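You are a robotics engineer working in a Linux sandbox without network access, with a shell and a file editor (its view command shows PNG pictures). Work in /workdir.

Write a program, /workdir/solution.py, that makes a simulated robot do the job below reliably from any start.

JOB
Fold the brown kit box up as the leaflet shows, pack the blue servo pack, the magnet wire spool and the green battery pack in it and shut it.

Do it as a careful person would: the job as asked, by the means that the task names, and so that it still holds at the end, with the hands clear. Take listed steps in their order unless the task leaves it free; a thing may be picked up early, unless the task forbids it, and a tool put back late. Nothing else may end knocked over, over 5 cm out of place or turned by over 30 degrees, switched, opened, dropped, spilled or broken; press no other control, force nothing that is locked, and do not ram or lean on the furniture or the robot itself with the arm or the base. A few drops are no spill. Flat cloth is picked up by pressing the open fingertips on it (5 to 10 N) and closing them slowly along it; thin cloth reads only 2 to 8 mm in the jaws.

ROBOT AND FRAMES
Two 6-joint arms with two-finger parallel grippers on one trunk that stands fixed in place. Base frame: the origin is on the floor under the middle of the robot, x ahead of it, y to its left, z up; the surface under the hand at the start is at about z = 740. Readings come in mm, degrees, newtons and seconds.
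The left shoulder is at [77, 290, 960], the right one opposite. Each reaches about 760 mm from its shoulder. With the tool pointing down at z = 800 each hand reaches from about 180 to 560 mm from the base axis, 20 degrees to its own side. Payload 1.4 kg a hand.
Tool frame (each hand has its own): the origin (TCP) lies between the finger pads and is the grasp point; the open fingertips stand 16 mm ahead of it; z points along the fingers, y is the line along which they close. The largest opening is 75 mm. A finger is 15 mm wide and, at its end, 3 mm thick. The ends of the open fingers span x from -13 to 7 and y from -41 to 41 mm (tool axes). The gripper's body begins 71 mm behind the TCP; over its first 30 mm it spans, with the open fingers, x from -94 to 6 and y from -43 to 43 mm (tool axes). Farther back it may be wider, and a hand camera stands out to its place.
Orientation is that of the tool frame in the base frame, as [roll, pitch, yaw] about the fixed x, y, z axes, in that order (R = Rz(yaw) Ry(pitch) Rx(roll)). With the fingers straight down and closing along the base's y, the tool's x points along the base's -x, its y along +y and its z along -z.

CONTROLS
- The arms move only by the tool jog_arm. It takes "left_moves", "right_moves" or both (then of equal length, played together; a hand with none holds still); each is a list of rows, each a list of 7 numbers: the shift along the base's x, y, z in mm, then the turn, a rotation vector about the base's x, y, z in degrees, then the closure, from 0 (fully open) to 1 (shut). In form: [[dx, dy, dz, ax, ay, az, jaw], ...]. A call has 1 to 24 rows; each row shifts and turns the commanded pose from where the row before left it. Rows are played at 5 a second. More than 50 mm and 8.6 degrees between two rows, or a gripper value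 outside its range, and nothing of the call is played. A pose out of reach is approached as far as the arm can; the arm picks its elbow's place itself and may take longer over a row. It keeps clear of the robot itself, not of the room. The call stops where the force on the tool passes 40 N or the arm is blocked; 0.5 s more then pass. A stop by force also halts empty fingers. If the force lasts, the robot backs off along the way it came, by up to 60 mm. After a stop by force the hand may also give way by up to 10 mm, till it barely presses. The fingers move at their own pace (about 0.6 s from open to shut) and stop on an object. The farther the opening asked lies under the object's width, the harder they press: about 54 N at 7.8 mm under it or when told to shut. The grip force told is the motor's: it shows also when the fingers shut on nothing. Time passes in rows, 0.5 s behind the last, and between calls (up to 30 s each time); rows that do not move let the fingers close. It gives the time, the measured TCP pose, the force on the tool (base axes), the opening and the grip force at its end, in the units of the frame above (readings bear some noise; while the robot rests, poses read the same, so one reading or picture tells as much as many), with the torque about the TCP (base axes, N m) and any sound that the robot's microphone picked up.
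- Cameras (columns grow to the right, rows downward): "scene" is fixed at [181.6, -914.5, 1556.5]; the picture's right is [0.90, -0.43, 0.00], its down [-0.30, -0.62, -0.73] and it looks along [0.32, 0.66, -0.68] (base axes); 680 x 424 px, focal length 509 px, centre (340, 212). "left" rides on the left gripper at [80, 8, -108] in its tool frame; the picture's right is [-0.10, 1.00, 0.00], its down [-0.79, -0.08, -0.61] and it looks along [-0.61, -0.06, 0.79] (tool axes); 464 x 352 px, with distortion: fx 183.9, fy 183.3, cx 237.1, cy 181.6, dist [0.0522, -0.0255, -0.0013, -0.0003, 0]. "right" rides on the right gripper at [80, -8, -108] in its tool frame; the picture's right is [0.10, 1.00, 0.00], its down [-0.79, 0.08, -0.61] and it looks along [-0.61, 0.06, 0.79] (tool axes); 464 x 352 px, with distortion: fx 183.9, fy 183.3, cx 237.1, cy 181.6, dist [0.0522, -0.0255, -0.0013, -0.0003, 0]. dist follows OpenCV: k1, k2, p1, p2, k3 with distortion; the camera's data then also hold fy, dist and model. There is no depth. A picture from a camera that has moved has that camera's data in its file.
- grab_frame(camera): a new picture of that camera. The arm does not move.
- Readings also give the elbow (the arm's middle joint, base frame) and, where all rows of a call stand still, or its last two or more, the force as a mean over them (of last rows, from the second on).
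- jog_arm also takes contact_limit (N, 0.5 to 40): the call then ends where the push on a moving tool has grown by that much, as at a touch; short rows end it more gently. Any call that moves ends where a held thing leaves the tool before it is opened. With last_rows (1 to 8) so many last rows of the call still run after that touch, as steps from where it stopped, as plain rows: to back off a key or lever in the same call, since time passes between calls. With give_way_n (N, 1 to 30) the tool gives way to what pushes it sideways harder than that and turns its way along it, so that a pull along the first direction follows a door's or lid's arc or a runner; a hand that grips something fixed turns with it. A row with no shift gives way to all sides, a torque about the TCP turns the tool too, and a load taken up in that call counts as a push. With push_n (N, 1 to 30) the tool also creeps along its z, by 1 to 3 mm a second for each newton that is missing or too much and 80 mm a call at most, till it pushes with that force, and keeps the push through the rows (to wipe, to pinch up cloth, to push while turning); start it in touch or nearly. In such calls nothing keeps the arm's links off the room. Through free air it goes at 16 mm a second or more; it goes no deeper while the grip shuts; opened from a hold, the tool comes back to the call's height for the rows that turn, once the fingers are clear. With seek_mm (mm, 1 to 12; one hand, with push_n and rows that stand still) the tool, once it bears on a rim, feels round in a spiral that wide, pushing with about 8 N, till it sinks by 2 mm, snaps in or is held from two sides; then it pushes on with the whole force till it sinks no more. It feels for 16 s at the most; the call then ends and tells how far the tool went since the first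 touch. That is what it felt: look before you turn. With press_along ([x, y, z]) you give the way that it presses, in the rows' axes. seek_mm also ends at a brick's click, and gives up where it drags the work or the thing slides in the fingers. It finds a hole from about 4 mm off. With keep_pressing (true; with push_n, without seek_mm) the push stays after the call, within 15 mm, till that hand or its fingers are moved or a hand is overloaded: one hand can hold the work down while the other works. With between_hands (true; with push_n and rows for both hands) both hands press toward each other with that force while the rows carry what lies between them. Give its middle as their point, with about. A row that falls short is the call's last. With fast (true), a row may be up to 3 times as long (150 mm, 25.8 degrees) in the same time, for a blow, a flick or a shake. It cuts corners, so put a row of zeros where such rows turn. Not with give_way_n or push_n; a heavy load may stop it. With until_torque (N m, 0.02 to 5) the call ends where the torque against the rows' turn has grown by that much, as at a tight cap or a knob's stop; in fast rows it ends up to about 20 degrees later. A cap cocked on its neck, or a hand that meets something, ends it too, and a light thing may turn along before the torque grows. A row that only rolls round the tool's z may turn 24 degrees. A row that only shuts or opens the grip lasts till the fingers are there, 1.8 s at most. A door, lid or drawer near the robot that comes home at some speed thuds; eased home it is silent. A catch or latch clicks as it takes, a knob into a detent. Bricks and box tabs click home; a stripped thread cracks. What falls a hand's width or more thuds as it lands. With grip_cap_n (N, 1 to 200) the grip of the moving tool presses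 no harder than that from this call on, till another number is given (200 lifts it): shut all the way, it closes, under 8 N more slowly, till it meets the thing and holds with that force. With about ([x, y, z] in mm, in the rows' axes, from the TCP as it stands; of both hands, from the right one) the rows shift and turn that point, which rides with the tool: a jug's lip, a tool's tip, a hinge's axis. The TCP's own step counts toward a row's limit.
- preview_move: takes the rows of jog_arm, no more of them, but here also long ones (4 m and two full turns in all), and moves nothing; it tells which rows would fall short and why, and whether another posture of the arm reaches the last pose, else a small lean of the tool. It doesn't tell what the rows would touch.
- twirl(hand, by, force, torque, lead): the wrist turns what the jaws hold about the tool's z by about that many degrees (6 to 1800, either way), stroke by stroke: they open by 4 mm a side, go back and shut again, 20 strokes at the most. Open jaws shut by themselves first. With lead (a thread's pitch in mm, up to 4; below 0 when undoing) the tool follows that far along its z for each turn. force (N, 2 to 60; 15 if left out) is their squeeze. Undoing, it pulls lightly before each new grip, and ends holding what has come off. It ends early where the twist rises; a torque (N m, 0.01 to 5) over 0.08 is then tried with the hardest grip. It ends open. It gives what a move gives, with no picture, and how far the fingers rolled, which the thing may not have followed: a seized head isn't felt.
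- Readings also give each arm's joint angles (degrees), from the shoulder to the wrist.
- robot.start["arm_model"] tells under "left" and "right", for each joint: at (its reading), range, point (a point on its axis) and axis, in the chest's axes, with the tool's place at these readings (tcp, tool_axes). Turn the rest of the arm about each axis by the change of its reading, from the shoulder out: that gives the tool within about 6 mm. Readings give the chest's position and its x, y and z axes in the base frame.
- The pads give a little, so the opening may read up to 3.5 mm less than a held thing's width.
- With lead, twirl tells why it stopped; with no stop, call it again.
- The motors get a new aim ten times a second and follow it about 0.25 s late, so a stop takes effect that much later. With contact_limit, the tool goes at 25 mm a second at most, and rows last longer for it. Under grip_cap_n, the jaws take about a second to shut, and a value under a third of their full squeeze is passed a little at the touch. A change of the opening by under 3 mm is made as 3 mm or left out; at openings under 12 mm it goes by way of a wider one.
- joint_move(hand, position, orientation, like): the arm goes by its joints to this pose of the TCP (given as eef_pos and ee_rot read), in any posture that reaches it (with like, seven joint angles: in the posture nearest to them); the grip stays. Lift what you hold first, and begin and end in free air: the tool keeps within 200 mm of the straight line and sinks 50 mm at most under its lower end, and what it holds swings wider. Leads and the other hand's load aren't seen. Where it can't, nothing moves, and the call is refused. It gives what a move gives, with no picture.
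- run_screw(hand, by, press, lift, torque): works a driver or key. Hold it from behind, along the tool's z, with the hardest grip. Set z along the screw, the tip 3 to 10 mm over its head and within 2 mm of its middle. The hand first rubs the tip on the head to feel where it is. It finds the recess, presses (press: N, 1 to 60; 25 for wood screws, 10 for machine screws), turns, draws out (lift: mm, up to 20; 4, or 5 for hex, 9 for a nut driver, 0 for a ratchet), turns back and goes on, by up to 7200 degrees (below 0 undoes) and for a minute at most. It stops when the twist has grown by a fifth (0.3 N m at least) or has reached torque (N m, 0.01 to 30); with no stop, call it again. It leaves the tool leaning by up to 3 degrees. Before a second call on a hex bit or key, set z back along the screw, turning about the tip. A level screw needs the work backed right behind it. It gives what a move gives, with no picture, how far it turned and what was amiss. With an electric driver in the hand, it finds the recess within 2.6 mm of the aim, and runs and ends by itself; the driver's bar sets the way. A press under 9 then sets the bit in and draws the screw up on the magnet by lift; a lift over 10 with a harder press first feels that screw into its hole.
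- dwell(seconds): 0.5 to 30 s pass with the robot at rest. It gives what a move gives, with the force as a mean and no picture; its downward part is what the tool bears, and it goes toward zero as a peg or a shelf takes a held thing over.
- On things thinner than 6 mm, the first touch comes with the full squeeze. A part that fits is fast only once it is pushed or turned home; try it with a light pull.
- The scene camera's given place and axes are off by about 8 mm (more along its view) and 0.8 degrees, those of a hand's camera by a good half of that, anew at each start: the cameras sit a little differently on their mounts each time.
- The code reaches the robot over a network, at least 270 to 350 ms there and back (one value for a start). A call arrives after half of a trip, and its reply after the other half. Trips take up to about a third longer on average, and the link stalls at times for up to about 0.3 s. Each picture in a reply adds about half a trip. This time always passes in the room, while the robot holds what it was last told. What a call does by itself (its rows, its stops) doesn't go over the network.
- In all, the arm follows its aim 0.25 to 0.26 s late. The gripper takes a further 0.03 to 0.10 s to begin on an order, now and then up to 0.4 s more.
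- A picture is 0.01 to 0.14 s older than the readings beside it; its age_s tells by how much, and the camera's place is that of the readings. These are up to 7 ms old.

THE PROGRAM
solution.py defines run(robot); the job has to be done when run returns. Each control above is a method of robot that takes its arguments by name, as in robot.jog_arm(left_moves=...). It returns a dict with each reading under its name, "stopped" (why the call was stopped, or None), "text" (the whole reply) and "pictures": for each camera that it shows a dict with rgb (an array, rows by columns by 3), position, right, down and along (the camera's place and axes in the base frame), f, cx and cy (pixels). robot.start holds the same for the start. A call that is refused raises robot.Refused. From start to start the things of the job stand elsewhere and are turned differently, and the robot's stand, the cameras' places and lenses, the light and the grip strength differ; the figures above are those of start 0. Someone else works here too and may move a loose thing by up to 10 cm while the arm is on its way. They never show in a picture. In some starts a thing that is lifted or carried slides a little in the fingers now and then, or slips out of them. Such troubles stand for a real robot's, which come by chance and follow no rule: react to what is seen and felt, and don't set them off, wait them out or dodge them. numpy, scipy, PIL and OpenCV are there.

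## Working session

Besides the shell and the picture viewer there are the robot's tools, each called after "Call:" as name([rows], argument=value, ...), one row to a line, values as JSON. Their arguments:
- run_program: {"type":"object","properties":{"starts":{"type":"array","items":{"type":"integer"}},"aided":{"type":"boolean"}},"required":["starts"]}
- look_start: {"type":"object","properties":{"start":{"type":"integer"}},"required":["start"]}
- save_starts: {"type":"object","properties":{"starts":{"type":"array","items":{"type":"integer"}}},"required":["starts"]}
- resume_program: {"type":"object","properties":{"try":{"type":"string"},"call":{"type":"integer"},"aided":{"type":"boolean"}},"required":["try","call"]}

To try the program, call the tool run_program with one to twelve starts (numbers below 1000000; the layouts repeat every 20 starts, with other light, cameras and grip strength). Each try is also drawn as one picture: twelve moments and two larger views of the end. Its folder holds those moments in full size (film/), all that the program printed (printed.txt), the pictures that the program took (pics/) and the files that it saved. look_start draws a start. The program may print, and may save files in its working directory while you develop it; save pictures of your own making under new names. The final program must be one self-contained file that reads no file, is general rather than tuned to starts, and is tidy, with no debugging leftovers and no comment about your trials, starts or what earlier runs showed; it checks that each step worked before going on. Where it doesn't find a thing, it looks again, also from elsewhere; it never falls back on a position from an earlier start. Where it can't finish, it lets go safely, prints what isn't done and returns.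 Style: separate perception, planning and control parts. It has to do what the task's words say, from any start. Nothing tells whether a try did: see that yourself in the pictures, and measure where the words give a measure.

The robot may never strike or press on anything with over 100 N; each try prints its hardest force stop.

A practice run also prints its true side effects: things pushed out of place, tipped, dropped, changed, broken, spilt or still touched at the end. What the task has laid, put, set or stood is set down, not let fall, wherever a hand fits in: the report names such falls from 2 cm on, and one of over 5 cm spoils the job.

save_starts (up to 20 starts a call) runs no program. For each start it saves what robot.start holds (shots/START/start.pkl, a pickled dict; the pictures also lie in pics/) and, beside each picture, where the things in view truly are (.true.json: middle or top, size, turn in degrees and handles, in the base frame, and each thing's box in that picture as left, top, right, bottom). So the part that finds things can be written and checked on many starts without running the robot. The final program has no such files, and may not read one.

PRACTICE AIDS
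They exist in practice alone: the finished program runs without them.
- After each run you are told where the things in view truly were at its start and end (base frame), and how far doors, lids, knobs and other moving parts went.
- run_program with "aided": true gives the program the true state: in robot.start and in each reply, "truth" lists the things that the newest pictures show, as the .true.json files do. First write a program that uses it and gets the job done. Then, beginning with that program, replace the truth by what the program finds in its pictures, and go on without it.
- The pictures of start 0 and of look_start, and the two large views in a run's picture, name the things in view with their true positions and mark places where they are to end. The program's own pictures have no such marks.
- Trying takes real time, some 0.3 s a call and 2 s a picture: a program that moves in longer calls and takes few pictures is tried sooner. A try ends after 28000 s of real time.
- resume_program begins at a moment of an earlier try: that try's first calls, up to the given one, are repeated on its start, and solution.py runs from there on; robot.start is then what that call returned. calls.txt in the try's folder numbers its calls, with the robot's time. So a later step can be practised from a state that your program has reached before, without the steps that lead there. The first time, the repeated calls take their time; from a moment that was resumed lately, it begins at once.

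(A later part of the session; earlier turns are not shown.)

```bash
cd /workdir; cat src/f1_ctrl.py src/f2_hands.py
```

```text
# =====================================================================================================
# Control: soft arms that are steered by a place and a force
# =====================================================================================================

SHORTFALL_LIMIT = 15.0


class Stopped(Exception):
    """The robot ended a move early or could not follow it."""


class Arm:
    """Collects the rows of one arm.  Places, axes and forces are given in self.frame, the box frame as this
    arm's own camera last saw it.  The aim is set off from the goal by what friction and the force take."""

    def __init__(self, rig, chain):
        self.rig, self.chain, self.hand, self.nominal = rig, chain, chain.hand, Chain(chain.hand)
        self.frame, self.point, self.gap = BASE, FINGERTIP, FULL_GAP
        self.load = NOTHING
        self.lag_up, self.lag_down = JOINT_FRICTION.copy(), -JOINT_FRICTION
        self.take_up()
        self.unsure = True

    def take_up(self, command=None):
        """Start anew from the measured pose.  The command is the robot's commanded pose, in its own reckoning."""
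        self.q = self.read_joints()
        self.position, self.axes = self.chain.tcp(self.q)
        self.command = command or read_pose(self.rig.reading, self.hand)
        self.lag = self.nominal.joints(*self.command) - self.q
        self.force, self.torque, self.rows, self.unsure = ZERO, ZERO, [], False
        self.aim = (*self.command, self.closure)

    def read_joints(self):
        return self.nominal.joints(*read_pose(self.rig.reading, self.hand))

    def measured(self):
        return self.chain.tcp(self.read_joints())

    @property
    def balls(self):
        return self.chain.balls(self.q)

    @property
    def outlines(self):
        """Its balls as the arm is meant to stand, as it stands and as it is aimed."""
        return self.chain.balls(np.stack([self.q, self.read_joints(), self.nominal.joints(*self.command)])[:, None])

    @property
    def tip(self):
        position, axes = self.measured()
        return self.frame.from_base(position + axes @ self.point)

    @property
    def attitude(self):
        return self.frame.axes.T @ self.measured()[1]

    @property
    def goal(self):
        return self.frame.from_base(self.position + self.axes @ self.point)

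    @property
    def width(self):
        return self.rig.reading[self.hand + "_gripper_width"]

    @property
    def closure(self):
        return 1.0 if len(self.load) else np.clip(1 - self.gap / FULL_GAP, 0, 1)

    @property
    def felt(self):
        return self.frame.axes.T @ vec(*self.rig.reading[self.hand + "_contact_force"])

    def move(self, place=None, axes=None, force=None, gap=None, point=None, torque=None, rows=None, step=25.0):
        """Take the working point straight to a place while all else (the torque is in N mm) changes evenly."""
        start = (self.position + self.axes @ self.point, self.force, self.torque, self.point, self.gap)
        end = (None if place is None else self.frame.to_base(place), None if force is None else self.frame.axes @ force,
               None if torque is None else self.frame.axes @ torque, point, gap)
        change = [0 * a if b is None else b - a for a, b in zip(start, end)]
        axes0, spin = self.axes, ZERO if axes is None else turn_of(self.frame.axes @ axes @ self.axes.T)
        rows = rows or int(np.ceil(max(norm(change[0]) / step, norm(spin) / 6, norm(change[1]) / 8, 1)))
        for share in np.arange(1, rows + 1) / rows:
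            place, self.force, self.torque, self.point, self.gap = (a + share * b for a, b in zip(start, change))
            self.axes = turn(spin, share) @ axes0
            self.position = place - self.axes @ self.point
            self.add_row(self.chain.joints(self.position, self.axes))
        return self

    def go(self, pose, **options):
        return self.move(pose.place, pose.axes, **{"force": pose.push, "gap": pose.gap, "point": pose.point, **options})

    def jaws(self, gap):
        """From the next row on, ask for this opening."""
        self.gap = float(np.clip(gap, 0, FULL_GAP))
        return self

    def shift(self, way, **options):
        return self.move(self.goal + way, **options)

    def glide(self, route):
        """Pass through postures at an even pace."""
        route = np.vstack([self.q, route])
        steps = np.maximum(norm(np.diff(self.chain.tcp(route)[0], axis=0)) / 32, np.abs(np.diff(route, axis=0)).max(-1) / 7.5)
        way = np.r_[0, np.cumsum(steps + 1e-6)]
        for along in np.linspace(0, way[-1], int(way[-1]) + 2)[1:]:
            self.add_row(vec(*[np.interp(along, way, joint) for joint in route.T]))
        self.position, self.axes = self.chain.tcp(self.q)
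        return self

    def wait(self, rows):
        return self.move(rows=rows)

    def add_row(self, q):
        self.lag = np.clip(self.lag + 6 * (q - self.q), self.lag_down, self.lag_up)
        self.q = q
        push = self.chain.deflection(q, self.position + self.axes @ self.point, self.force, self.torque)
        lead = norm(self.chain.tcp(q + self.lag + push)[0] - self.chain.tcp(q)[0])
        self.aim = (*self.nominal.tcp(q + self.lag + push * min(1, MOST_LEAD / (lead + 1))), self.closure)
        self.rows.append(self.aim)

    def learn_friction(self):
        """After a free move, fit the allowance for friction and sag to where the joints came to rest.  A greater miss
        than they can cause means that the robot's command isn't what it is taken to be."""
        self.unsure = norm(self.tip - self.goal) > SHORTFALL_LIMIT
        if self.unsure:
            return
        lag = self.q + self.lag - self.read_joints()
        up, down = self.lag >= self.lag_up - 1e-6, self.lag <= self.lag_down + 1e-6
        miss = np.clip(np.where(up, lag - self.lag_up, np.where(down, lag - self.lag_down, 0)), -1, 1)
        self.lag_down = self.lag_down + np.where(down, 0.7, 0.25) * miss
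        self.lag_up = np.maximum(self.lag_up + np.where(up, 0.7, 0.25) * miss, self.lag_down + 0.2)


class Rig:
    """The two arms and their link to the robot."""

    def __init__(self, robot, chains):
        self.robot, self.reading, self.clicks = robot, robot.start, 0
        self.arms = {hand: Arm(self, chain) for hand, chain in chains.items()}

    def __getitem__(self, hand):
        return self.arms[hand]

    def call(self, control, **arguments):
        try:
            self.reading = control(**arguments)
        except self.robot.Refused as refusal:
            for arm in self.arms.values():
                arm.unsure = True
            raise Stopped(str(refusal)) from refusal
        self.clicks += str(self.reading.get("heard")).count("click")

    def play(self, settle=False, **options):
        """Send the collected rows; with settle, the arms end at rest in free air."""
        arms = [arm for arm in self.arms.values() if arm.rows]
        count = max([len(arm.rows) + 2 * settle for arm in arms], default=0)
        aims = [{arm.hand: arm.rows[min(k, len(arm.rows) - 1)] for arm in arms} for k in range(count)]
        for arm in arms:
            arm.rows = []
        while aims:
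            moves, reached = self.cut_rows(aims)
            self.call(self.robot.jog_arm, **{hand + "_moves": rows for hand, rows in moves.items()}, **options)
            aims = self.after_stop(aims, reached) if self.reading["stopped"] else aims[reached[-1] + 1:]
            for arm in arms:
                self.check_reach(arm)
        for arm in arms:
            if settle and not arm.force.any() and not arm.unsure:
                arm.learn_friction()

    def after_stop(self, aims, reached):
        """A stop sets the commands of both arms back to where they stand.  Card that slips along the fingers makes
        the robot stop as if it had lost a thing; for that case, this gives the aims that are still to be sent."""
        stop = self.reading["stopped"]
        if "left the tool" not in stop or any(len(arm.load) for arm in self.arms.values()):
            for arm in self.arms.values():
                arm.take_up()
            raise Stopped(stop)
        for arm in self.arms.values():
            arm.command = read_pose(self.reading, arm.hand)
        row = re.search(r"row (\d+)", stop)
        standing = {hand: arm.aim for hand, arm in self.arms.items()}
        return [{**standing, **aim} for aim in aims[reached[int(row.group(1)) - 1 if row else -1]:]]

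    def cut_rows(self, aims):
        """The rows of one call, and for each row the number of the aim that it leads to."""
        moves, reached = {hand: [] for hand in aims[0]}, []
        for k, aim in enumerate(aims):
            steps = {hand: (position - self[hand].command[0], turn_of(axes @ self[hand].command[1].T), closure)
                     for hand, (position, axes, closure) in aim.items()}
            parts = int(np.ceil(max(1, *[max(norm(way) / 49, norm(spin) / 8.5) for way, spin, _ in steps.values()])))
            if len(reached) + parts > 24:
                break
            reached += [k] * parts
            for hand, (way, spin, closure) in steps.items():
                moves[hand] += [[float(v) for v in (*way / parts, *spin / parts, closure)]] * parts
                self[hand].command = aim[hand][:2]
        return moves, reached

    def check_reach(self, arm):
        notes = [str(note) for key, note in self.reading.items() if key.startswith(arm.hand + " hand out of reach")]
        if notes:
            arm.unsure = True
            if max(map(float, re.findall(r"short by ([\d.]+) mm", notes[0])), default=0) > SHORTFALL_LIMIT:
                raise Stopped("the %s hand fell short: %s" % (arm.hand, notes[0]))

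    def pin_command(self, arm):
        """Make the robot's commanded pose known again; the arm has to be in free air."""
        position, axes = read_pose(self.reading, arm.hand)
        position = position + 5 * Z
        orientation = Rotation.from_matrix(axes).as_euler("xyz", degrees=True)
        self.call(self.robot.joint_move, hand=arm.hand, position=position.tolist(), orientation=orientation.tolist())
        arm.take_up((position, axes))

    def travel(self, arm, pose, slabs):
        """Carry a hand through free air to a pose in its frame, over the slabs and around the other arm."""
        if arm.unsure:
            self.pin_command(arm)
        goal, reach = arm.chain.solve(*pose.tool(arm.frame))
        site = Site({arm.hand: arm.chain}, arm.frame, slabs)
        outline = np.vstack([finger_outline(pose.gap), arm.load])
        route = plan_route(site, arm.hand, arm.q, goal, self[other_hand(arm.hand)].balls, outline)
        if reach < LEAST_ROOM - 10 or route is None:
            raise Stopped("the %s hand finds no way to its place" % arm.hand)
        arm.point, arm.gap = pose.point, pose.gap
        arm.glide(route)
        self.play(settle=True)
        if arm.unsure:
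            self.pin_command(arm)
            arm.glide(goal)
            self.play(settle=True)


# =====================================================================================================
# Control: strokes on the card and on the parts.  Each begins and ends with the hand in the air above them.
# =====================================================================================================

PRESS, INWARD = 17.0, 4.5
NO_CAP = 200


class Hands:
    def __init__(self, rig):
        self.rig = rig

    def press_down(self, arm, pose):
        arm.go(pose.raised(22)).move(pose.place, step=10).move(force=pose.push)
        self.rig.play()

    def withdraw(self, arm):
        arm.move(force=ZERO, torque=ZERO).shift(max(HOVER - arm.goal[2], 10) * Z)
        self.rig.play()

    def let_go(self, arm):
        """Open the jaws a little, wherever they are, and draw them up out of the work; a stretched arm is drawn in."""
        arm.take_up(None if arm.unsure else arm.command)
        inward = arm.frame.axes.T @ (SHOULDER[arm.hand] - arm.position)
        inward *= np.clip(15 - arm.chain.solve(arm.position, arm.axes)[1], 0, 30) / norm(inward)
        arm.jaws(arm.width + 16).wait(3).shift(inward / 3 - 20 * arm.attitude[:, 2], step=10)
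        arm.shift(inward + np.clip(HOVER + 15 - arm.goal[2], 20, 80) * Z, step=15)
        self.rig.play(grip_cap_n=NO_CAP)

    def plant(self, arm, pinch, values):
        """Set the inner fingertip down, and again with an allowance if it comes to stand too far off its spot; by a
        low flap, the outer one is set on the table.  Gives how far inside the crease it is aimed and stands."""
        c, (start, lean, gap), aim = pinch.crease, pinch.first, pinch.inside
        wide = min(gap + CARD * sin(start) + 10, FULL_GAP)
        for attempt in range(3):
            landing = c.pose(*values, aim, lean - 2 * pinch.low, wide)
            arm.go(landing.raised(max(arm.goal[2], 12))).go(landing.raised(12)).go(landing, step=6).wait(1)
            arm.move(force=-PRESS * Z, torque=6 * pinch.low * wide * c.along, rows=3)
            self.rig.play(grip_cap_n=16)
            inside = (c.spot - arm.tip) @ c.out
            if abs(inside - pinch.inside) < 4.5 or attempt == 2:
                return aim, float(np.clip(inside, pinch.inside - 6, pinch.inside + 6))
            aim += np.clip(0.8 * (pinch.inside - inside), -12, 12)
            arm.move(force=ZERO, torque=ZERO, rows=2)

    def pinch_up(self, arm, pinch, values):
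        def at(lean, gap, force=None):
            return c.pose(*values, aim, lean + slope * (1 - lean / 60), gap, force)

        rig, c = self.rig, pinch.crease
        aim, inside = self.plant(arm, pinch, values)
        pinch, push = Pinch(c, pinch.first[0], inside), -PRESS * Z - INWARD * c.out
        _, lean, gap = pinch.first
        slope = np.degrees(np.arcsin(arm.attitude[2, 1])) * np.sign(arm.attitude[:, 1] @ c.out) - lean
        arm.move(axes=at(lean, gap).axes, force=push, torque=5.5 * pinch.low * gap * c.along, rows=1)
        arm.jaws(gap - 6).move(point=at(lean, gap).point, rows=4)
        rig.play()
        arm.move(torque=-330 * c.along, rows=1)
        for _, lean, gap in pinch.lifting:
            arm.go(at(lean, gap, push), gap=max(gap - 12, 0), rows=1)
        arm.wait(1)
        rig.play(grip_cap_n=c.light_grip)
        if pinch.bending:
            for _, lean, gap in pinch.bending:
                arm.go(at(lean, gap, -(PRESS + 4) * Z - 6.5 * c.out), gap=min(gap - 2, arm.gap), rows=1)
            arm.wait(8)
            rig.play(grip_cap_n=c.firm_grip)
        gap = min(inside + max(c.length * cos(pinch.rest), 0) + 14, FULL_GAP)
        arm.go(at(lean * 0.8, max(arm.width + 7, gap - 15), -9 * Z), torque=ZERO, rows=3)
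        arm.go(at(6, gap).raised(8), rows=5).go(at(0, gap).raised(HOVER))
        rig.play(settle=True, grip_cap_n=NO_CAP)

    def tow(self, arm, tow, values):
        rig, frame = self.rig, arm.frame
        goal = Frame(tow.goal.origin + (frame.origin - tow.start.origin) * Z, tow.goal.yaw)
        astride = tow.grip(*values, False)
        arm.go(astride.raised(HOVER)).go(astride, step=14).go(tow.grip(*values), rows=3).wait(3)
        rig.play(grip_cap_n=22)
        for share in np.linspace(0, 1, int(frame.apart(goal) / 10) + 3)[1:]:
            arm.frame = frame.toward(goal, share)
            arm.go(tow.grip(*values), rows=1)
        arm.wait(3).go(astride, rows=3).wait(1).go(astride.raised(HOVER))
        rig.play(settle=True, grip_cap_n=22)
        return goal

    def fold_ear(self, arm, ear, values, wall, start):
        """Take an ear between the fingers, turn it far past square, and bring it back.  Tells whether it stayed
        between them."""
        def at(angle, wall=86.0, gap=0.0):
            return ear.pose(*values, angle, wall, gap)

        rig, astride, angle = self.rig, ear.astride(*values, start, wall), max(float(values[1]), start)
        arm.go(astride.raised(60)).go(astride, step=14)
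        arm.go(at((start + angle) / 2, 86, astride.gap / 3), rows=2).go(at(angle), rows=2).wait(3)
        rig.play(grip_cap_n=25)
        if arm.width > CARD / 3:
            for angle in np.linspace(angle, EAR_OVERFOLD, int((EAR_OVERFOLD - angle) / 7.5) + 2)[1:]:
                arm.go(at(angle), rows=1)
            arm.wait(4)
            for angle in np.linspace(EAR_OVERFOLD, 90, 10)[1:]:
                arm.go(at(angle), rows=1)
            rig.play()
        held = arm.width > CARD / 3
        arm.go(at(angle, 85, 26), rows=2).wait(1).go(at(angle, 87, 26).raised(HOVER))
        rig.play(settle=True, grip_cap_n=NO_CAP)
        return held

    def follow(self, arm, poses, **options):
        """Pass through poses against springy card, adding to their force what it takes to keep up with them."""
        extra = ZERO
        for pose in poses:
            for _ in range(3):
                arm.go(pose, force=pose.push + extra, rows=2)
                self.rig.play(**options)
                miss = (pose.place - arm.tip) * vec(0, 1, 1)
                extra = np.clip(extra + 0.09 * miss, (0, -4, -8), (0, 3.5, 3.5))
                if norm(miss) < 8:
                    break

    def peel_front(self, arm, stroke, values):
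        """Bend the flat front wall up by the inner wall's edge, far enough for that to stay off the table.  The
        fingertip slides up to the edge as its push on the table is eased."""
        landing, touching = stroke.ready(values), stroke.pose(values, 0)
        arm.go(landing.raised(14)).go(landing, step=6).move(force=-4 * Z, rows=2)
        arm.go(touching, force=touching.push - 10 * Z, rows=4).go(touching, force=touching.push - 2 * Z, rows=8)
        self.rig.play(grip_cap_n=NO_CAP)
        for pose in stroke.path(values):
            arm.go(pose, rows=1)
        arm.wait(2).go(stroke.pose(values, 32, 20), step=12).go(stroke.pose(values, 24, 30).raised(HOVER))
        self.rig.play(settle=True)

    def raise_front(self, arm, stroke, values):
        beside = stroke.ready(values)
        arm.go(beside.raised(beside.place[2] + 20)).go(beside, step=8)
        self.follow(arm, stroke.path(values), grip_cap_n=20)
        for wall in (76, 64, 52, 40):
            arm.go(stroke.pose(values, wall, (90 - wall) / 3), rows=1)
        arm.shift(35 * Z)
        self.rig.play(settle=True, grip_cap_n=NO_CAP)

    def hook_front(self, arm, stroke, values):
        """Tells whether the inner wall was between the fingers."""
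        rig, last = self.rig, stroke.astride(values)
        arm.go(stroke.ready(values)).go(last, step=10).move(gap=0, rows=3).wait(3)
        rig.play(grip_cap_n=26)
        held = arm.width > CARD / 3
        if held:
            for pose in stroke.path(values):
                arm.go(pose, torque=-20 * pose.push[2] * X, rows=1)
            arm.wait(4)
            rig.play()
            last = stroke.pose(values, 22, 88, 42)
            arm.go(last, gap=0, torque=ZERO, rows=10)
        arm.go(last, rows=3).wait(1).go(last.backed(45), step=15)
        rig.play(settle=True, grip_cap_n=26)
        return held

    def tuck_front(self, arm, stroke, values):
        """Tells whether the tabs may have gone into their slots."""
        rig = self.rig
        arm.go(stroke.ready(values), step=12)
        self.follow(arm, stroke.path(values), grip_cap_n=30)
        arm.jaws(0).wait(3)
        rig.play()
        squeezed = 2 * CARD < arm.width < 5 * CARD
        if squeezed:
            self.press_home(arm, stroke, values)
        arm.jaws(40).move(force=ZERO, rows=2)
        for pose in stroke.parting(values):
            arm.go(pose, step=15)
        rig.play(settle=True, grip_cap_n=NO_CAP)
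        return squeezed

    def press_home(self, arm, stroke, values):
        """Bear down on the ridge with the hand's heel.  The tabs click home as the jaws ease their hold."""
        rig = self.rig
        arm.go(stroke.pressing(values, 0), rows=8)
        for force in (32, 34, 34):
            clicks = rig.clicks
            arm.go(stroke.pressing(values, force), rows=9).wait(3)
            rig.play(grip_cap_n=8)
            arm.jaws(14).wait(3)
            rig.play()
            if rig.clicks > clicks:
                return
            arm.go(stroke.pressing(values, 8), rows=4).wait(2)

    def lift_lid(self, arm, stroke, values):
        """Lift the lid by its flap, far enough for it to stay off the table."""
        rig, astride = self.rig, stroke.astride(values)
        arm.go(astride, step=14).go(stroke.pose(values, stroke.start), rows=3).wait(3)
        rig.play(grip_cap_n=18)
        for angle in np.arange(stroke.end, stroke.start, -4)[::-1]:
            arm.go(stroke.pose(values, angle), rows=1)
        arm.wait(2)
        for angle in np.arange(stroke.end, 21, -6):
            arm.go(stroke.pose(values, angle), force=ZERO, rows=1)
        rig.play()
        arm.jaws(60).wait(3).shift(50 * Z)
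        rig.play(settle=True, grip_cap_n=NO_CAP)

    def push_lid(self, arm, stroke, values):
        arm.go(stroke.ready(values), step=15)
        for pose in stroke.path(values):
            arm.go(pose, step=14)
        self.rig.play(grip_cap_n=NO_CAP)

    def raise_lid(self, arm, stroke, values):
        """Push the back wall square, and let it come back slowly."""
        self.push_lid(arm, stroke, values)
        for angle in np.arange(stroke.end, 46, -7):
            arm.go(stroke.pose(values, angle), force=ZERO)
        clear = stroke.pose(values, 46, 20)
        arm.go(clear).go(clear.backed(70))
        self.rig.play(settle=True)

    def shut_lid(self, arm, stroke, values):
        rig = self.rig
        self.push_lid(arm, stroke, values)
        arm.go(stroke.seat(values), rows=5).wait(1)
        rig.play()
        self.follow(arm, stroke.tuck(values))
        arm.go(stroke.pressing(values, 175, 5), rows=6).go(stroke.pressing(values, 180, 5), rows=3).wait(2)
        rig.play()
        arm.move(force=Y - 10 * Z).wait(3)
        rig.play()
        arm.move(force=ZERO).shift(12 * Z).shift(50 * Z).go(stroke.pose(values, 100, 10))
        rig.play(settle=True)

    def pick_up(self, arm, part, pose, span):
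        """Tells whether the part is in the jaws; the arm's frame is the part's."""
        rig, sink = self.rig, (pose.gap - span) / 2 * abs(pose.axes[2, 1])
        arm.go(pose.raised(40)).go(pose, step=10).wait(1)
        rig.play()
        if arm.tip[2] < pose.place[2] + 11:
            arm.jaws(0).shift(-sink * Z, rows=4).wait(3)
            rig.play(grip_cap_n=45)
        if not span - 6 < arm.width < span + 4 or arm.gap:
            arm.jaws(pose.gap).wait(3).go(pose.raised(HOVER))
            rig.play(settle=True)
            return False
        arm.load = (part.outline()[0] - pose.place) @ pose.axes + pose.point
        arm.shift(20 * Z, step=10)
        rig.play()
        return True

    def set_down(self, arm, pose):
        arm.go(pose.raised(max(arm.goal[2], 18))).go(pose.raised(18), step=18).go(pose, step=6).move(force=-2.5 * Z).wait(2)
        self.rig.play()
        arm.load = NOTHING
        arm.move(force=ZERO).wait(3).go(pose.raised(HOVER + 10), step=18)
        self.rig.play(settle=True)
```

```bash
cd /workdir; cat src/g_job.py
```

```text
# =====================================================================================================
# The job
# =====================================================================================================

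SIDES = [Crease(name + " side", 84 * way * X, way * X, 49.5, 45, 164, 84, firm_grip=26) for name, way in (("far", 1), ("near", -1))]
WINGS = [Crease(name + " wing", vec(79.5 * way, -208, 0), way * X, 41.5, 18, 176, 84) for name, way in (("far", 1), ("near", -1))]
FLAP = Crease("flap", vec(0, -262.7, 0), -Y, 40, 35, 88, 37, steep=90)
FRONT = Crease("front wall", vec(0, 71.2, 0), Y, 50, 25, 90, 85)
EARS = [Ear("far back ear", 1, -1), Ear("near back ear", -1, -1), Ear("far front ear", 1, 1), Ear("near front ear", -1, 1)]
FRONT_FOLDS = "front wall", "wall top", "inner wall"
ROLLING = Peeling(0, 0), Raising(15, 3), Hooking(46, 5), Tucking(22, 64)
LID_FOLDS = "back wall", "lid", "flap"
LIFTING, PUSHING, SHUTTING = Lifting(0, 0, 40), Pushing(12, 2, 40), Shutting(36, 4, 40)
EAR_HOLD, LID_HOLD = Hold((-180, 135), (40, 28), 16), Hold((10,), (35, 14), 13)
FRONT_HOLD, TUCK_HOLD = Hold((-30,), (25, 12), 20), Hold((-180,), (40, 28), 16)

# How the folds may come out, as angle and doubt.
ROLLED = {"front wall": (90, 0), "wall top": (86, 0), "inner wall": (93, 0), "far side": (89.5, 0), "near side": (89.5, 0),
          "far front ear": (90, 0), "near front ear": (90, 0)}
CURLED = {"front wall": (24, 14), "wall top": (5, 8), "inner wall": (58, 16)}
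UNROLLED = {"front wall": (45, 18), "wall top": (35, 16), "inner wall": (60, 16), "far side": (85, 4), "near side": (85, 4),
            "far front ear": (88, 8), "near front ear": (88, 8)}
SHUT = {"back wall": (90, 1), "lid": (87, 5), "flap": (90, 0), "far wing": (90, 0), "near wing": (90, 0)}
SPRUNG = {"back wall": (50, 12), "lid": (45, 12), "flap": (52, 16)}

SURVEY = [((400, 190, 140), -60, (-8, 8)), ((470, 90, 125), 10, (-22, 10)), ((350, 110, 130), -115, (5, -12))]
SEARCH = [((330, 170, 225), -15, (0, 0)), ((430, 90, 225), 0, (-15, 5)), ((350, 130, 225), -100, (0, 0)), ((330, 260, 215), 45, (0, 0))]


class Job:
    def __init__(self, robot):
        self.watch = Watch(robot)
        self.rig = Rig(robot, self.watch.chains)
        self.hands = Hands(self.rig)
        self.resting, self.holding = set(), set()
        self.carried = None

    # ----- getting about -----

    def site(self, box=False, without=None):
        return Site(self.watch.chains, self.watch.frame, self.watch.slabs(box, without))

    def travel(self, arm, pose):
        self.resting.discard(arm)
        self.rig.travel(arm, pose, self.watch.slabs(without=self.carried and self.carried[0].part))

    def rest(self, *arms):
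        for arm in arms:
            if arm in self.holding:
                self.holding.remove(arm)
                self.hands.withdraw(arm)
            if arm not in self.resting:
                position, axes = REST[arm.hand]
                self.travel(arm, Pose(position - TABLE_Z * Z, axes, ZERO, FULL_GAP).moved(BASE, arm.frame))
                self.resting.add(arm)

    def take(self, hand):
        """An arm to work with; the other one makes way unless it is holding the box."""
        arm, other = self.rig[hand], self.rig[other_hand(hand)]
        if other not in self.holding:
            self.rest(other)
        arm.frame = self.watch.frame
        return arm

    # ----- looking -----

    def go_to_lookout(self, arm, place, yaw, tilt):
        """The place is given for the left hand."""
        side, arm.frame = vec(1, 1 if arm.hand == "left" else -1, 1), BASE
        self.travel(arm, Pose(place * side, tool_axes(side[1] * yaw, vec(*tilt, 0) * side), ZERO, FULL_GAP))

    def survey(self):
        watch, start = self.watch, self.rig.robot.start["pictures"]
        for attempt in range(3):
            self.rest(*self.rig.arms.values())
            scene, pictures = [Picture(start["scene"]), watch.grab("scene")], {}
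            for hand in HANDS:
                arm = self.take(hand)
                pictures[hand] = [Picture(start[hand])] * (attempt == 0) + [watch.grab(hand)]
                for place, yaw, tilt in SURVEY:
                    self.go_to_lookout(arm, place + attempt * vec(-25, -20, 25), yaw, tilt)
                    pictures[hand].append(watch.grab(hand))
            found = watch.survey(scene, pictures)
            for arm in self.rig.arms.values():
                arm.take_up(arm.command)
            if found:
                return
        raise Failed("the blank was not found")

    def glance(self, arm, panels=()):
        frame = self.watch.see_box(arm.hand)
        arm.frame = frame or arm.frame
        return frame is not None and self.watch.sure_of(panels)

    def inspect(self, arm, panels=()):
        """Look at the box and these folds from the places that promise to tell the most."""
        watch, numbers = self.watch, panel_numbers(*panels)
        spot = Shape(watch.angles).rim_points()[np.isin(RIMS.panel, numbers or [0])].mean(0)
        arm.frame, frame = watch.frame, watch.frame

        def doubt(pose):
            seen = watch.foresee(arm.hand, *pose.tool(frame))
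            way = np.abs(arm.chain.joints(*pose.tool(frame)) - arm.q).max()
            return seen.doubts[numbers].sum() + seen.doubt_at(spot) + way / 60

        poses = viewpoints(self.site(box=True), arm.hand, spot, self.rig[other_hand(arm.hand)].balls)
        found = False
        for pose in sorted(poses, key=doubt)[:4]:
            self.travel(arm, pose.moved(frame, arm.frame))
            found |= self.glance(arm)
            if found and watch.sure_of(panels):
                break
        if not found:
            self.search_box(arm)

    def search_box(self, arm):
        """Look all over the table for the box, which may be folded otherwise than was thought."""
        for panel in PANELS:
            self.watch.disturb(panel, 12 * (self.watch.angle(panel) > 2))
        for lookout in SEARCH:
            self.go_to_lookout(arm, *lookout)
            if self.glance(arm):
                return
        raise Failed("the box was lost from view")

    def look(self, arm, panels=()):
        if not self.glance(arm, panels):
            self.inspect(arm, panels)

    def search(self, part):
        """Look all over the table for a part."""
        for hand in HANDS:
            arm = self.take(hand)
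            for lookout in SEARCH:
                self.go_to_lookout(arm, *lookout)
                self.glance(arm)
                if self.watch.see_parts(hand, [part]):
                    return
        raise Failed("the %s was not found" % part.name)

    def approach(self, step, hover=None, panels=(), hands=None, avoid=(), box=False):
        """Plan a step and bring a hand above it; plan anew if the box turns out to lie elsewhere."""
        for holder in self.holding:
            hands, avoid = [other_hand(holder.hand)], holder.outlines
        for _ in range(4):
            planned = self.watch.frame
            stance = choose(self.site(box), step, hands, avoid)
            if stance.room < LEAST_ROOM:
                raise Stopped("there is no room for the hand")
            arm, pose = self.take(stance.hand), hover(stance.values) if hover else step.poses(*stance.values)[0]
            self.travel(arm, pose)
            if not self.glance(arm, panels):
                self.inspect(arm, panels)
                self.travel(arm, pose)
                self.glance(arm)
            if planned.apart(self.watch.frame) < 25:
                return arm, stance.values
        raise Failed("the box doesn't stay in its place")

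    # ----- placing and holding the box -----

    def make_room(self, steps, later=()):
        """Slide the box by one of its standing walls to where these steps can be done."""
        watch = self.watch
        walls = [c for c in (*SIDES, FRONT) if watch.angle(c.panel) > 30] or [FLAP] * int(watch.angle(FLAP.panel) > 30)
        for _ in range(4 if walls else 0):
            goal = choose_station(self.site(), Shape(watch.angles).rim_points()[RIMS.crease == 0][::3], steps, later)
            if goal is None:
                return
            self.rest(*self.holding)
            kinds = tuple((c, watch.angle(c.panel), facing) for c in walls for facing in (0, 180))
            for share in (1, 0.5, 0.25):
                tow = Tow(kinds, watch.frame, watch.frame.toward(goal, share))
                if choose(self.site(), tow).room > 0:
                    break
            arm, values = self.approach(tow)
            if tow.start.apart(watch.frame) < 25:
                watch.disturb(values[0][0].panel, 6)
                watch.drift, watch.frame = 10, self.hands.tow(arm, tow, values)
                self.look(arm)

    def steady(self, hold, step, later=()):
        """See to it that one hand presses the box down, clear of where the other one has to work."""
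        for holder in self.holding:
            free = choose(self.site(), step, [other_hand(holder.hand)], holder.outlines)
            if free.hand in step.hands and free.room > min(choose(self.site(), step).room - 4, FAIR_ROOM):
                return
        self.rest(*self.holding)
        plans = []
        for hand in step.hands:
            first, *others = [choose(self.site(), due, [hand]) for due in (step, *later) if hand in due.hands]
            others = [stance for stance in others if stance.room > FAIR_ROOM]
            balls = np.vstack([stance.balls for stance in (first, *others)])
            room = min(first.room, choose(self.site(box=True), hold, [other_hand(hand)], balls).room)
            plans.append((min(room, 16) + 4 * len(others), other_hand(hand), balls))
        _, hand, balls = max(plans, key=lambda plan: plan[0])
        arm, values = self.approach(hold, hands=[hand], avoid=balls, box=True)
        self.holding.add(arm)
        self.hands.press_down(arm, hold.poses(*values)[1])

    # ----- folding -----

    def crease(self, c, later=()):
        watch, arm = self.watch, None
        for _ in range(12):
            if watch.angle(c.panel) >= c.enough:
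                return
            self.rest(*self.holding)
            self.make_room([c], later)
            keep = arm and choose(self.site(), c, [arm.hand]).room > FAIR_ROOM
            arm, values = self.approach(c, hands=[arm.hand] if keep else None)
            start = max(watch.angle(c.panel), 0)
            pinch = Pinch(c, start)
            watch.expect({c.panel: (max(pinch.rest - 10, start), 22)})
            for ear in EARS:
                if ear.wall == c.panel:
                    watch.disturb(ear.panel, 12 if pinch.bending else 3)
            if c in WINGS:
                watch.disturb(FLAP.panel, 5)
            self.hands.pinch_up(arm, pinch, values)
            self.look(arm, [c.panel])
        if watch.angle(c.panel) < c.enough - 6:
            raise Failed("the %s is not folded" % c.panel)

    def fold_sides(self):
        """The handier side comes first, as the blank can then be slid by it.  If both are out of reach, the
        lid's flap is raised to serve for that."""
        rooms = {c.panel: choose(self.site(), c).room for c in (*SIDES, FLAP)}
        first, second = sorted(SIDES, key=lambda c: -rooms[c.panel])
        if rooms[first.panel] < min(rooms[FLAP.panel], 6):
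            self.crease(FLAP)
        self.crease(first, [second])
        self.crease(second, EARS)

    def fold_ear(self, ear, later):
        watch = self.watch
        for _ in range(3):
            if watch.angle(ear.panel) >= EAR_ENOUGH:
                return
            self.make_room([ear], later)
            self.steady(EAR_HOLD, ear, later[:1])
            start = watch.angle(ear.panel)
            arm, values = self.approach(ear, lambda values: ear.astride(*values, start).raised(HOVER), [ear.panel, ear.wall])
            start, wall = watch.angle(ear.panel), watch.angle(ear.wall)
            watch.expect({ear.panel: (start, 6), ear.wall: (wall - 4, 9)}, {ear.panel: (60, 18), ear.wall: (wall, 5)})
            if self.hands.fold_ear(arm, ear, values, wall, start):
                watch.expect({ear.panel: (85, 6), ear.wall: (wall, 4)})
            self.look(arm, [ear.panel])
        if watch.angle(ear.panel) < EAR_ENOUGH - 10:
            raise Failed("the %s is not folded" % ear.panel)

    def fold_ears(self):
        for number, ear in enumerate(EARS):
            self.fold_ear(ear, EARS[number + 1:])

    def front_stroke(self):
        wall, top, inner = map(self.watch.angle, FRONT_FOLDS)
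        return front_stroke(max(wall, 0), top + inner)

    def work_front(self, arm, stroke, values):
        watch, hands = self.watch, self.hands
        unchanged = {name: (watch.angle(name), 5) for name in FRONT_FOLDS}
        if isinstance(stroke, Peeling):
            watch.expect({**unchanged, "front wall": (12, 9)})
            hands.peel_front(arm, stroke, values)
        elif isinstance(stroke, Raising):
            watch.expect({**unchanged, "front wall": (42, 14)})
            hands.raise_front(arm, stroke, values)
        elif isinstance(stroke, Hooking):
            watch.expect(unchanged, CURLED)
            if hands.hook_front(arm, stroke, values):
                watch.expect(CURLED)
        else:
            watch.expect(UNROLLED)
            if hands.tuck_front(arm, stroke, values):
                watch.expect(UNROLLED, ROLLED)

    def roll_over(self):
        for _ in range(16):
            if sum(map(self.watch.angle, FRONT_FOLDS)) > 260:
                return
            self.make_room(ROLLING)
            planned = self.front_stroke()
            if isinstance(planned, Hooking):
                self.rest(*self.holding)
            elif isinstance(planned, Tucking):
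                self.steady(TUCK_HOLD, planned)
            else:
                self.steady(FRONT_HOLD, planned, [ROLLING[1]])
            arm, values = self.approach(planned, panels=["front wall"])
            stroke = self.front_stroke()
            if type(stroke) is type(planned):
                self.work_front(arm, stroke, values)
                self.look(arm, ["front wall"])
        raise Failed("the front wall's tabs are not in their slots")

    def fold_lid(self):
        self.crease(FLAP, WINGS)
        first, second = sorted(WINGS, key=lambda c: -choose(self.site(), c).room)
        self.crease(first, [second])
        self.crease(second, [LIFTING, PUSHING])

    def lid_stroke(self, kind=Lid):
        return kind(*map(self.watch.angle, LID_FOLDS))

    def raise_back_wall(self):
        watch = self.watch
        for _ in range(6):
            start = self.lid_stroke().start
            if start > 32:
                return self.make_room([SHUTTING])
            kind, steps = (Lifting, [LIFTING, PUSHING]) if start < 8 else (Pushing, [PUSHING])
            self.make_room(steps, [SHUTTING])
            self.steady(LID_HOLD, steps[0], steps[1:])
            arm, values = self.approach(self.lid_stroke(kind), panels=LID_FOLDS[:2])
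            stroke = self.lid_stroke(kind)
            if kind is Lifting:
                watch.expect({"back wall": (14, 8), "lid": (1, 2), "flap": (44, 6)})
                self.hands.lift_lid(arm, stroke, values)
            else:
                watch.expect({"back wall": (34, 10), "lid": (4, 3), "flap": (stroke.flap, 4)})
                self.hands.raise_lid(arm, stroke, values)
            self.look(arm, LID_FOLDS[:2])
        raise Failed("the back wall is not raised")

    # ----- packing and shutting -----

    def pack(self, part):
        watch = self.watch
        self.rest(*self.holding)
        for attempt in range(8):
            lost = watch.place_of(part) is None
            if lost:
                self.search(part)
            place = watch.packed.get(part)
            if place and (part.like(place, part.berth).apart(part.berth) < 45 or attempt > 3):
                return
            source = watch.place_of(part)
            carry, stance = plan_carry(self.site(True, part), part, source, watch.frame.carrying(part.berth))
            if stance.room < LEAST_ROOM:
                watch.note_part(part, None)
                continue
            arm, taking = self.take(stance.hand), carry.taking(*stance.values)
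            arm.frame = source
            self.travel(arm, taking.backed(45).raised(HOVER))
            seen = watch.see_parts(arm.hand, {part, *watch.places}).get(part, source if lost else None)
            if seen is None:
                watch.note_part(part, None)
            elif source.apart(part.like(seen, source)) < 30:
                arm.frame = part.like(seen, source)
                self.carried = carry, arm.frame, taking
                if self.hands.pick_up(arm, part, taking, part.span(stance.values[0][0])):
                    self.deliver(arm, carry, stance.values)
                self.carried = None
        raise Failed("the %s is not in the box" % part.name)

    def deliver(self, arm, carry, values):
        watch, setting = self.watch, carry.setting(*values)
        berth, arm.frame = watch.frame.relative(carry.target), carry.target
        self.travel(arm, setting.raised(HOVER))
        if norm(berth.origin) < 70:
            self.look(arm)
            arm.frame = arm.frame.carrying(berth)
            if arm.frame.apart(carry.target) > 15:
                self.travel(arm, setting.raised(HOVER))
        self.hands.set_down(arm, setting)
        watch.note_part(carry.part, arm.frame.carrying(carry.arrival(*values)))
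        watch.see_parts(arm.hand, [carry.part])

    def shut(self):
        """Leading the flap in takes the closest aim, so the hand goes by what it saw from above the front wall."""
        watch = self.watch
        for _ in range(3):
            self.make_room([SHUTTING])
            stroke = self.lid_stroke(Shutting)
            arm, values = self.approach(stroke, stroke.overlook)
            overlooked = arm.frame
            self.travel(arm, stroke.poses(*values)[0])
            self.look(arm, LID_FOLDS[:2])
            if overlooked.apart(arm.frame) < 25:
                arm.frame, stroke = overlooked, self.lid_stroke(Shutting)
                self.travel(arm, stroke.poses(*values)[0])
                watch.expect(SPRUNG, SHUT)
                self.hands.shut_lid(arm, stroke, values)
                self.look(arm, ["lid"])
                if self.lid_stroke().start > 172:
                    return
        raise Failed("the lid doesn't stay shut")

    # ----- the whole -----

    def let_go(self):
        """Put back what is carried, and take the hands off the work.  Gives the arms that were at it."""
        busy = sorted(set(self.rig.arms.values()) - self.resting, key=lambda arm: (arm in self.holding, arm.hand))
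        self.holding.clear()
        for arm in busy:
            if len(arm.load):
                carry, arm.frame, taking = self.carried
                if arm.width > min(carry.part.size) - 6:
                    self.travel(arm, taking.raised(HOVER))
                    self.hands.set_down(arm, taking)
                arm.load, self.carried = NOTHING, None
                self.watch.note_part(carry.part, None)
                self.watch.see_parts(arm.hand, [carry.part])
            self.hands.let_go(arm)
        return busy

    def persist(self, step, *arguments):
        """Do a step; after a stop, let go, look at the box afresh and go on from how it is."""
        for attempt in range(4):
            try:
                if attempt:
                    busy = self.let_go()
                    if busy and self.watch.clutter:
                        self.watch.drift = 20
                        self.inspect(busy[0], self.watch.loose_panels())
                return step(*arguments)
            except Stopped as stop:
                trouble = stop
        raise Failed(trouble)

    def steps(self):
        return [("finding the things", self.survey), ("raising the sides", self.fold_sides), ("folding in the ears", self.fold_ears),
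                ("rolling the front wall over", self.roll_over), ("folding the lid's flap and wings", self.fold_lid),
                ("raising the back wall", self.raise_back_wall), *[("packing the " + part.name, self.pack, part) for part in PARTS],
                ("shutting the lid", self.shut)]


def run(robot):
    job = Job(robot)
    steps = job.steps()
    try:
        while steps:
            job.persist(*steps[0][1:])
            steps.pop(0)
    except Failed as trouble:
        print("Not done: %s.  Cause: %s." % (", ".join(step[0] for step in steps), trouble))
    try:
        if steps:
            job.let_go()
        job.rest(*job.rig.arms.values())
    except Stopped as stop:
        print("The hands are not back at rest: %s." % stop)
```

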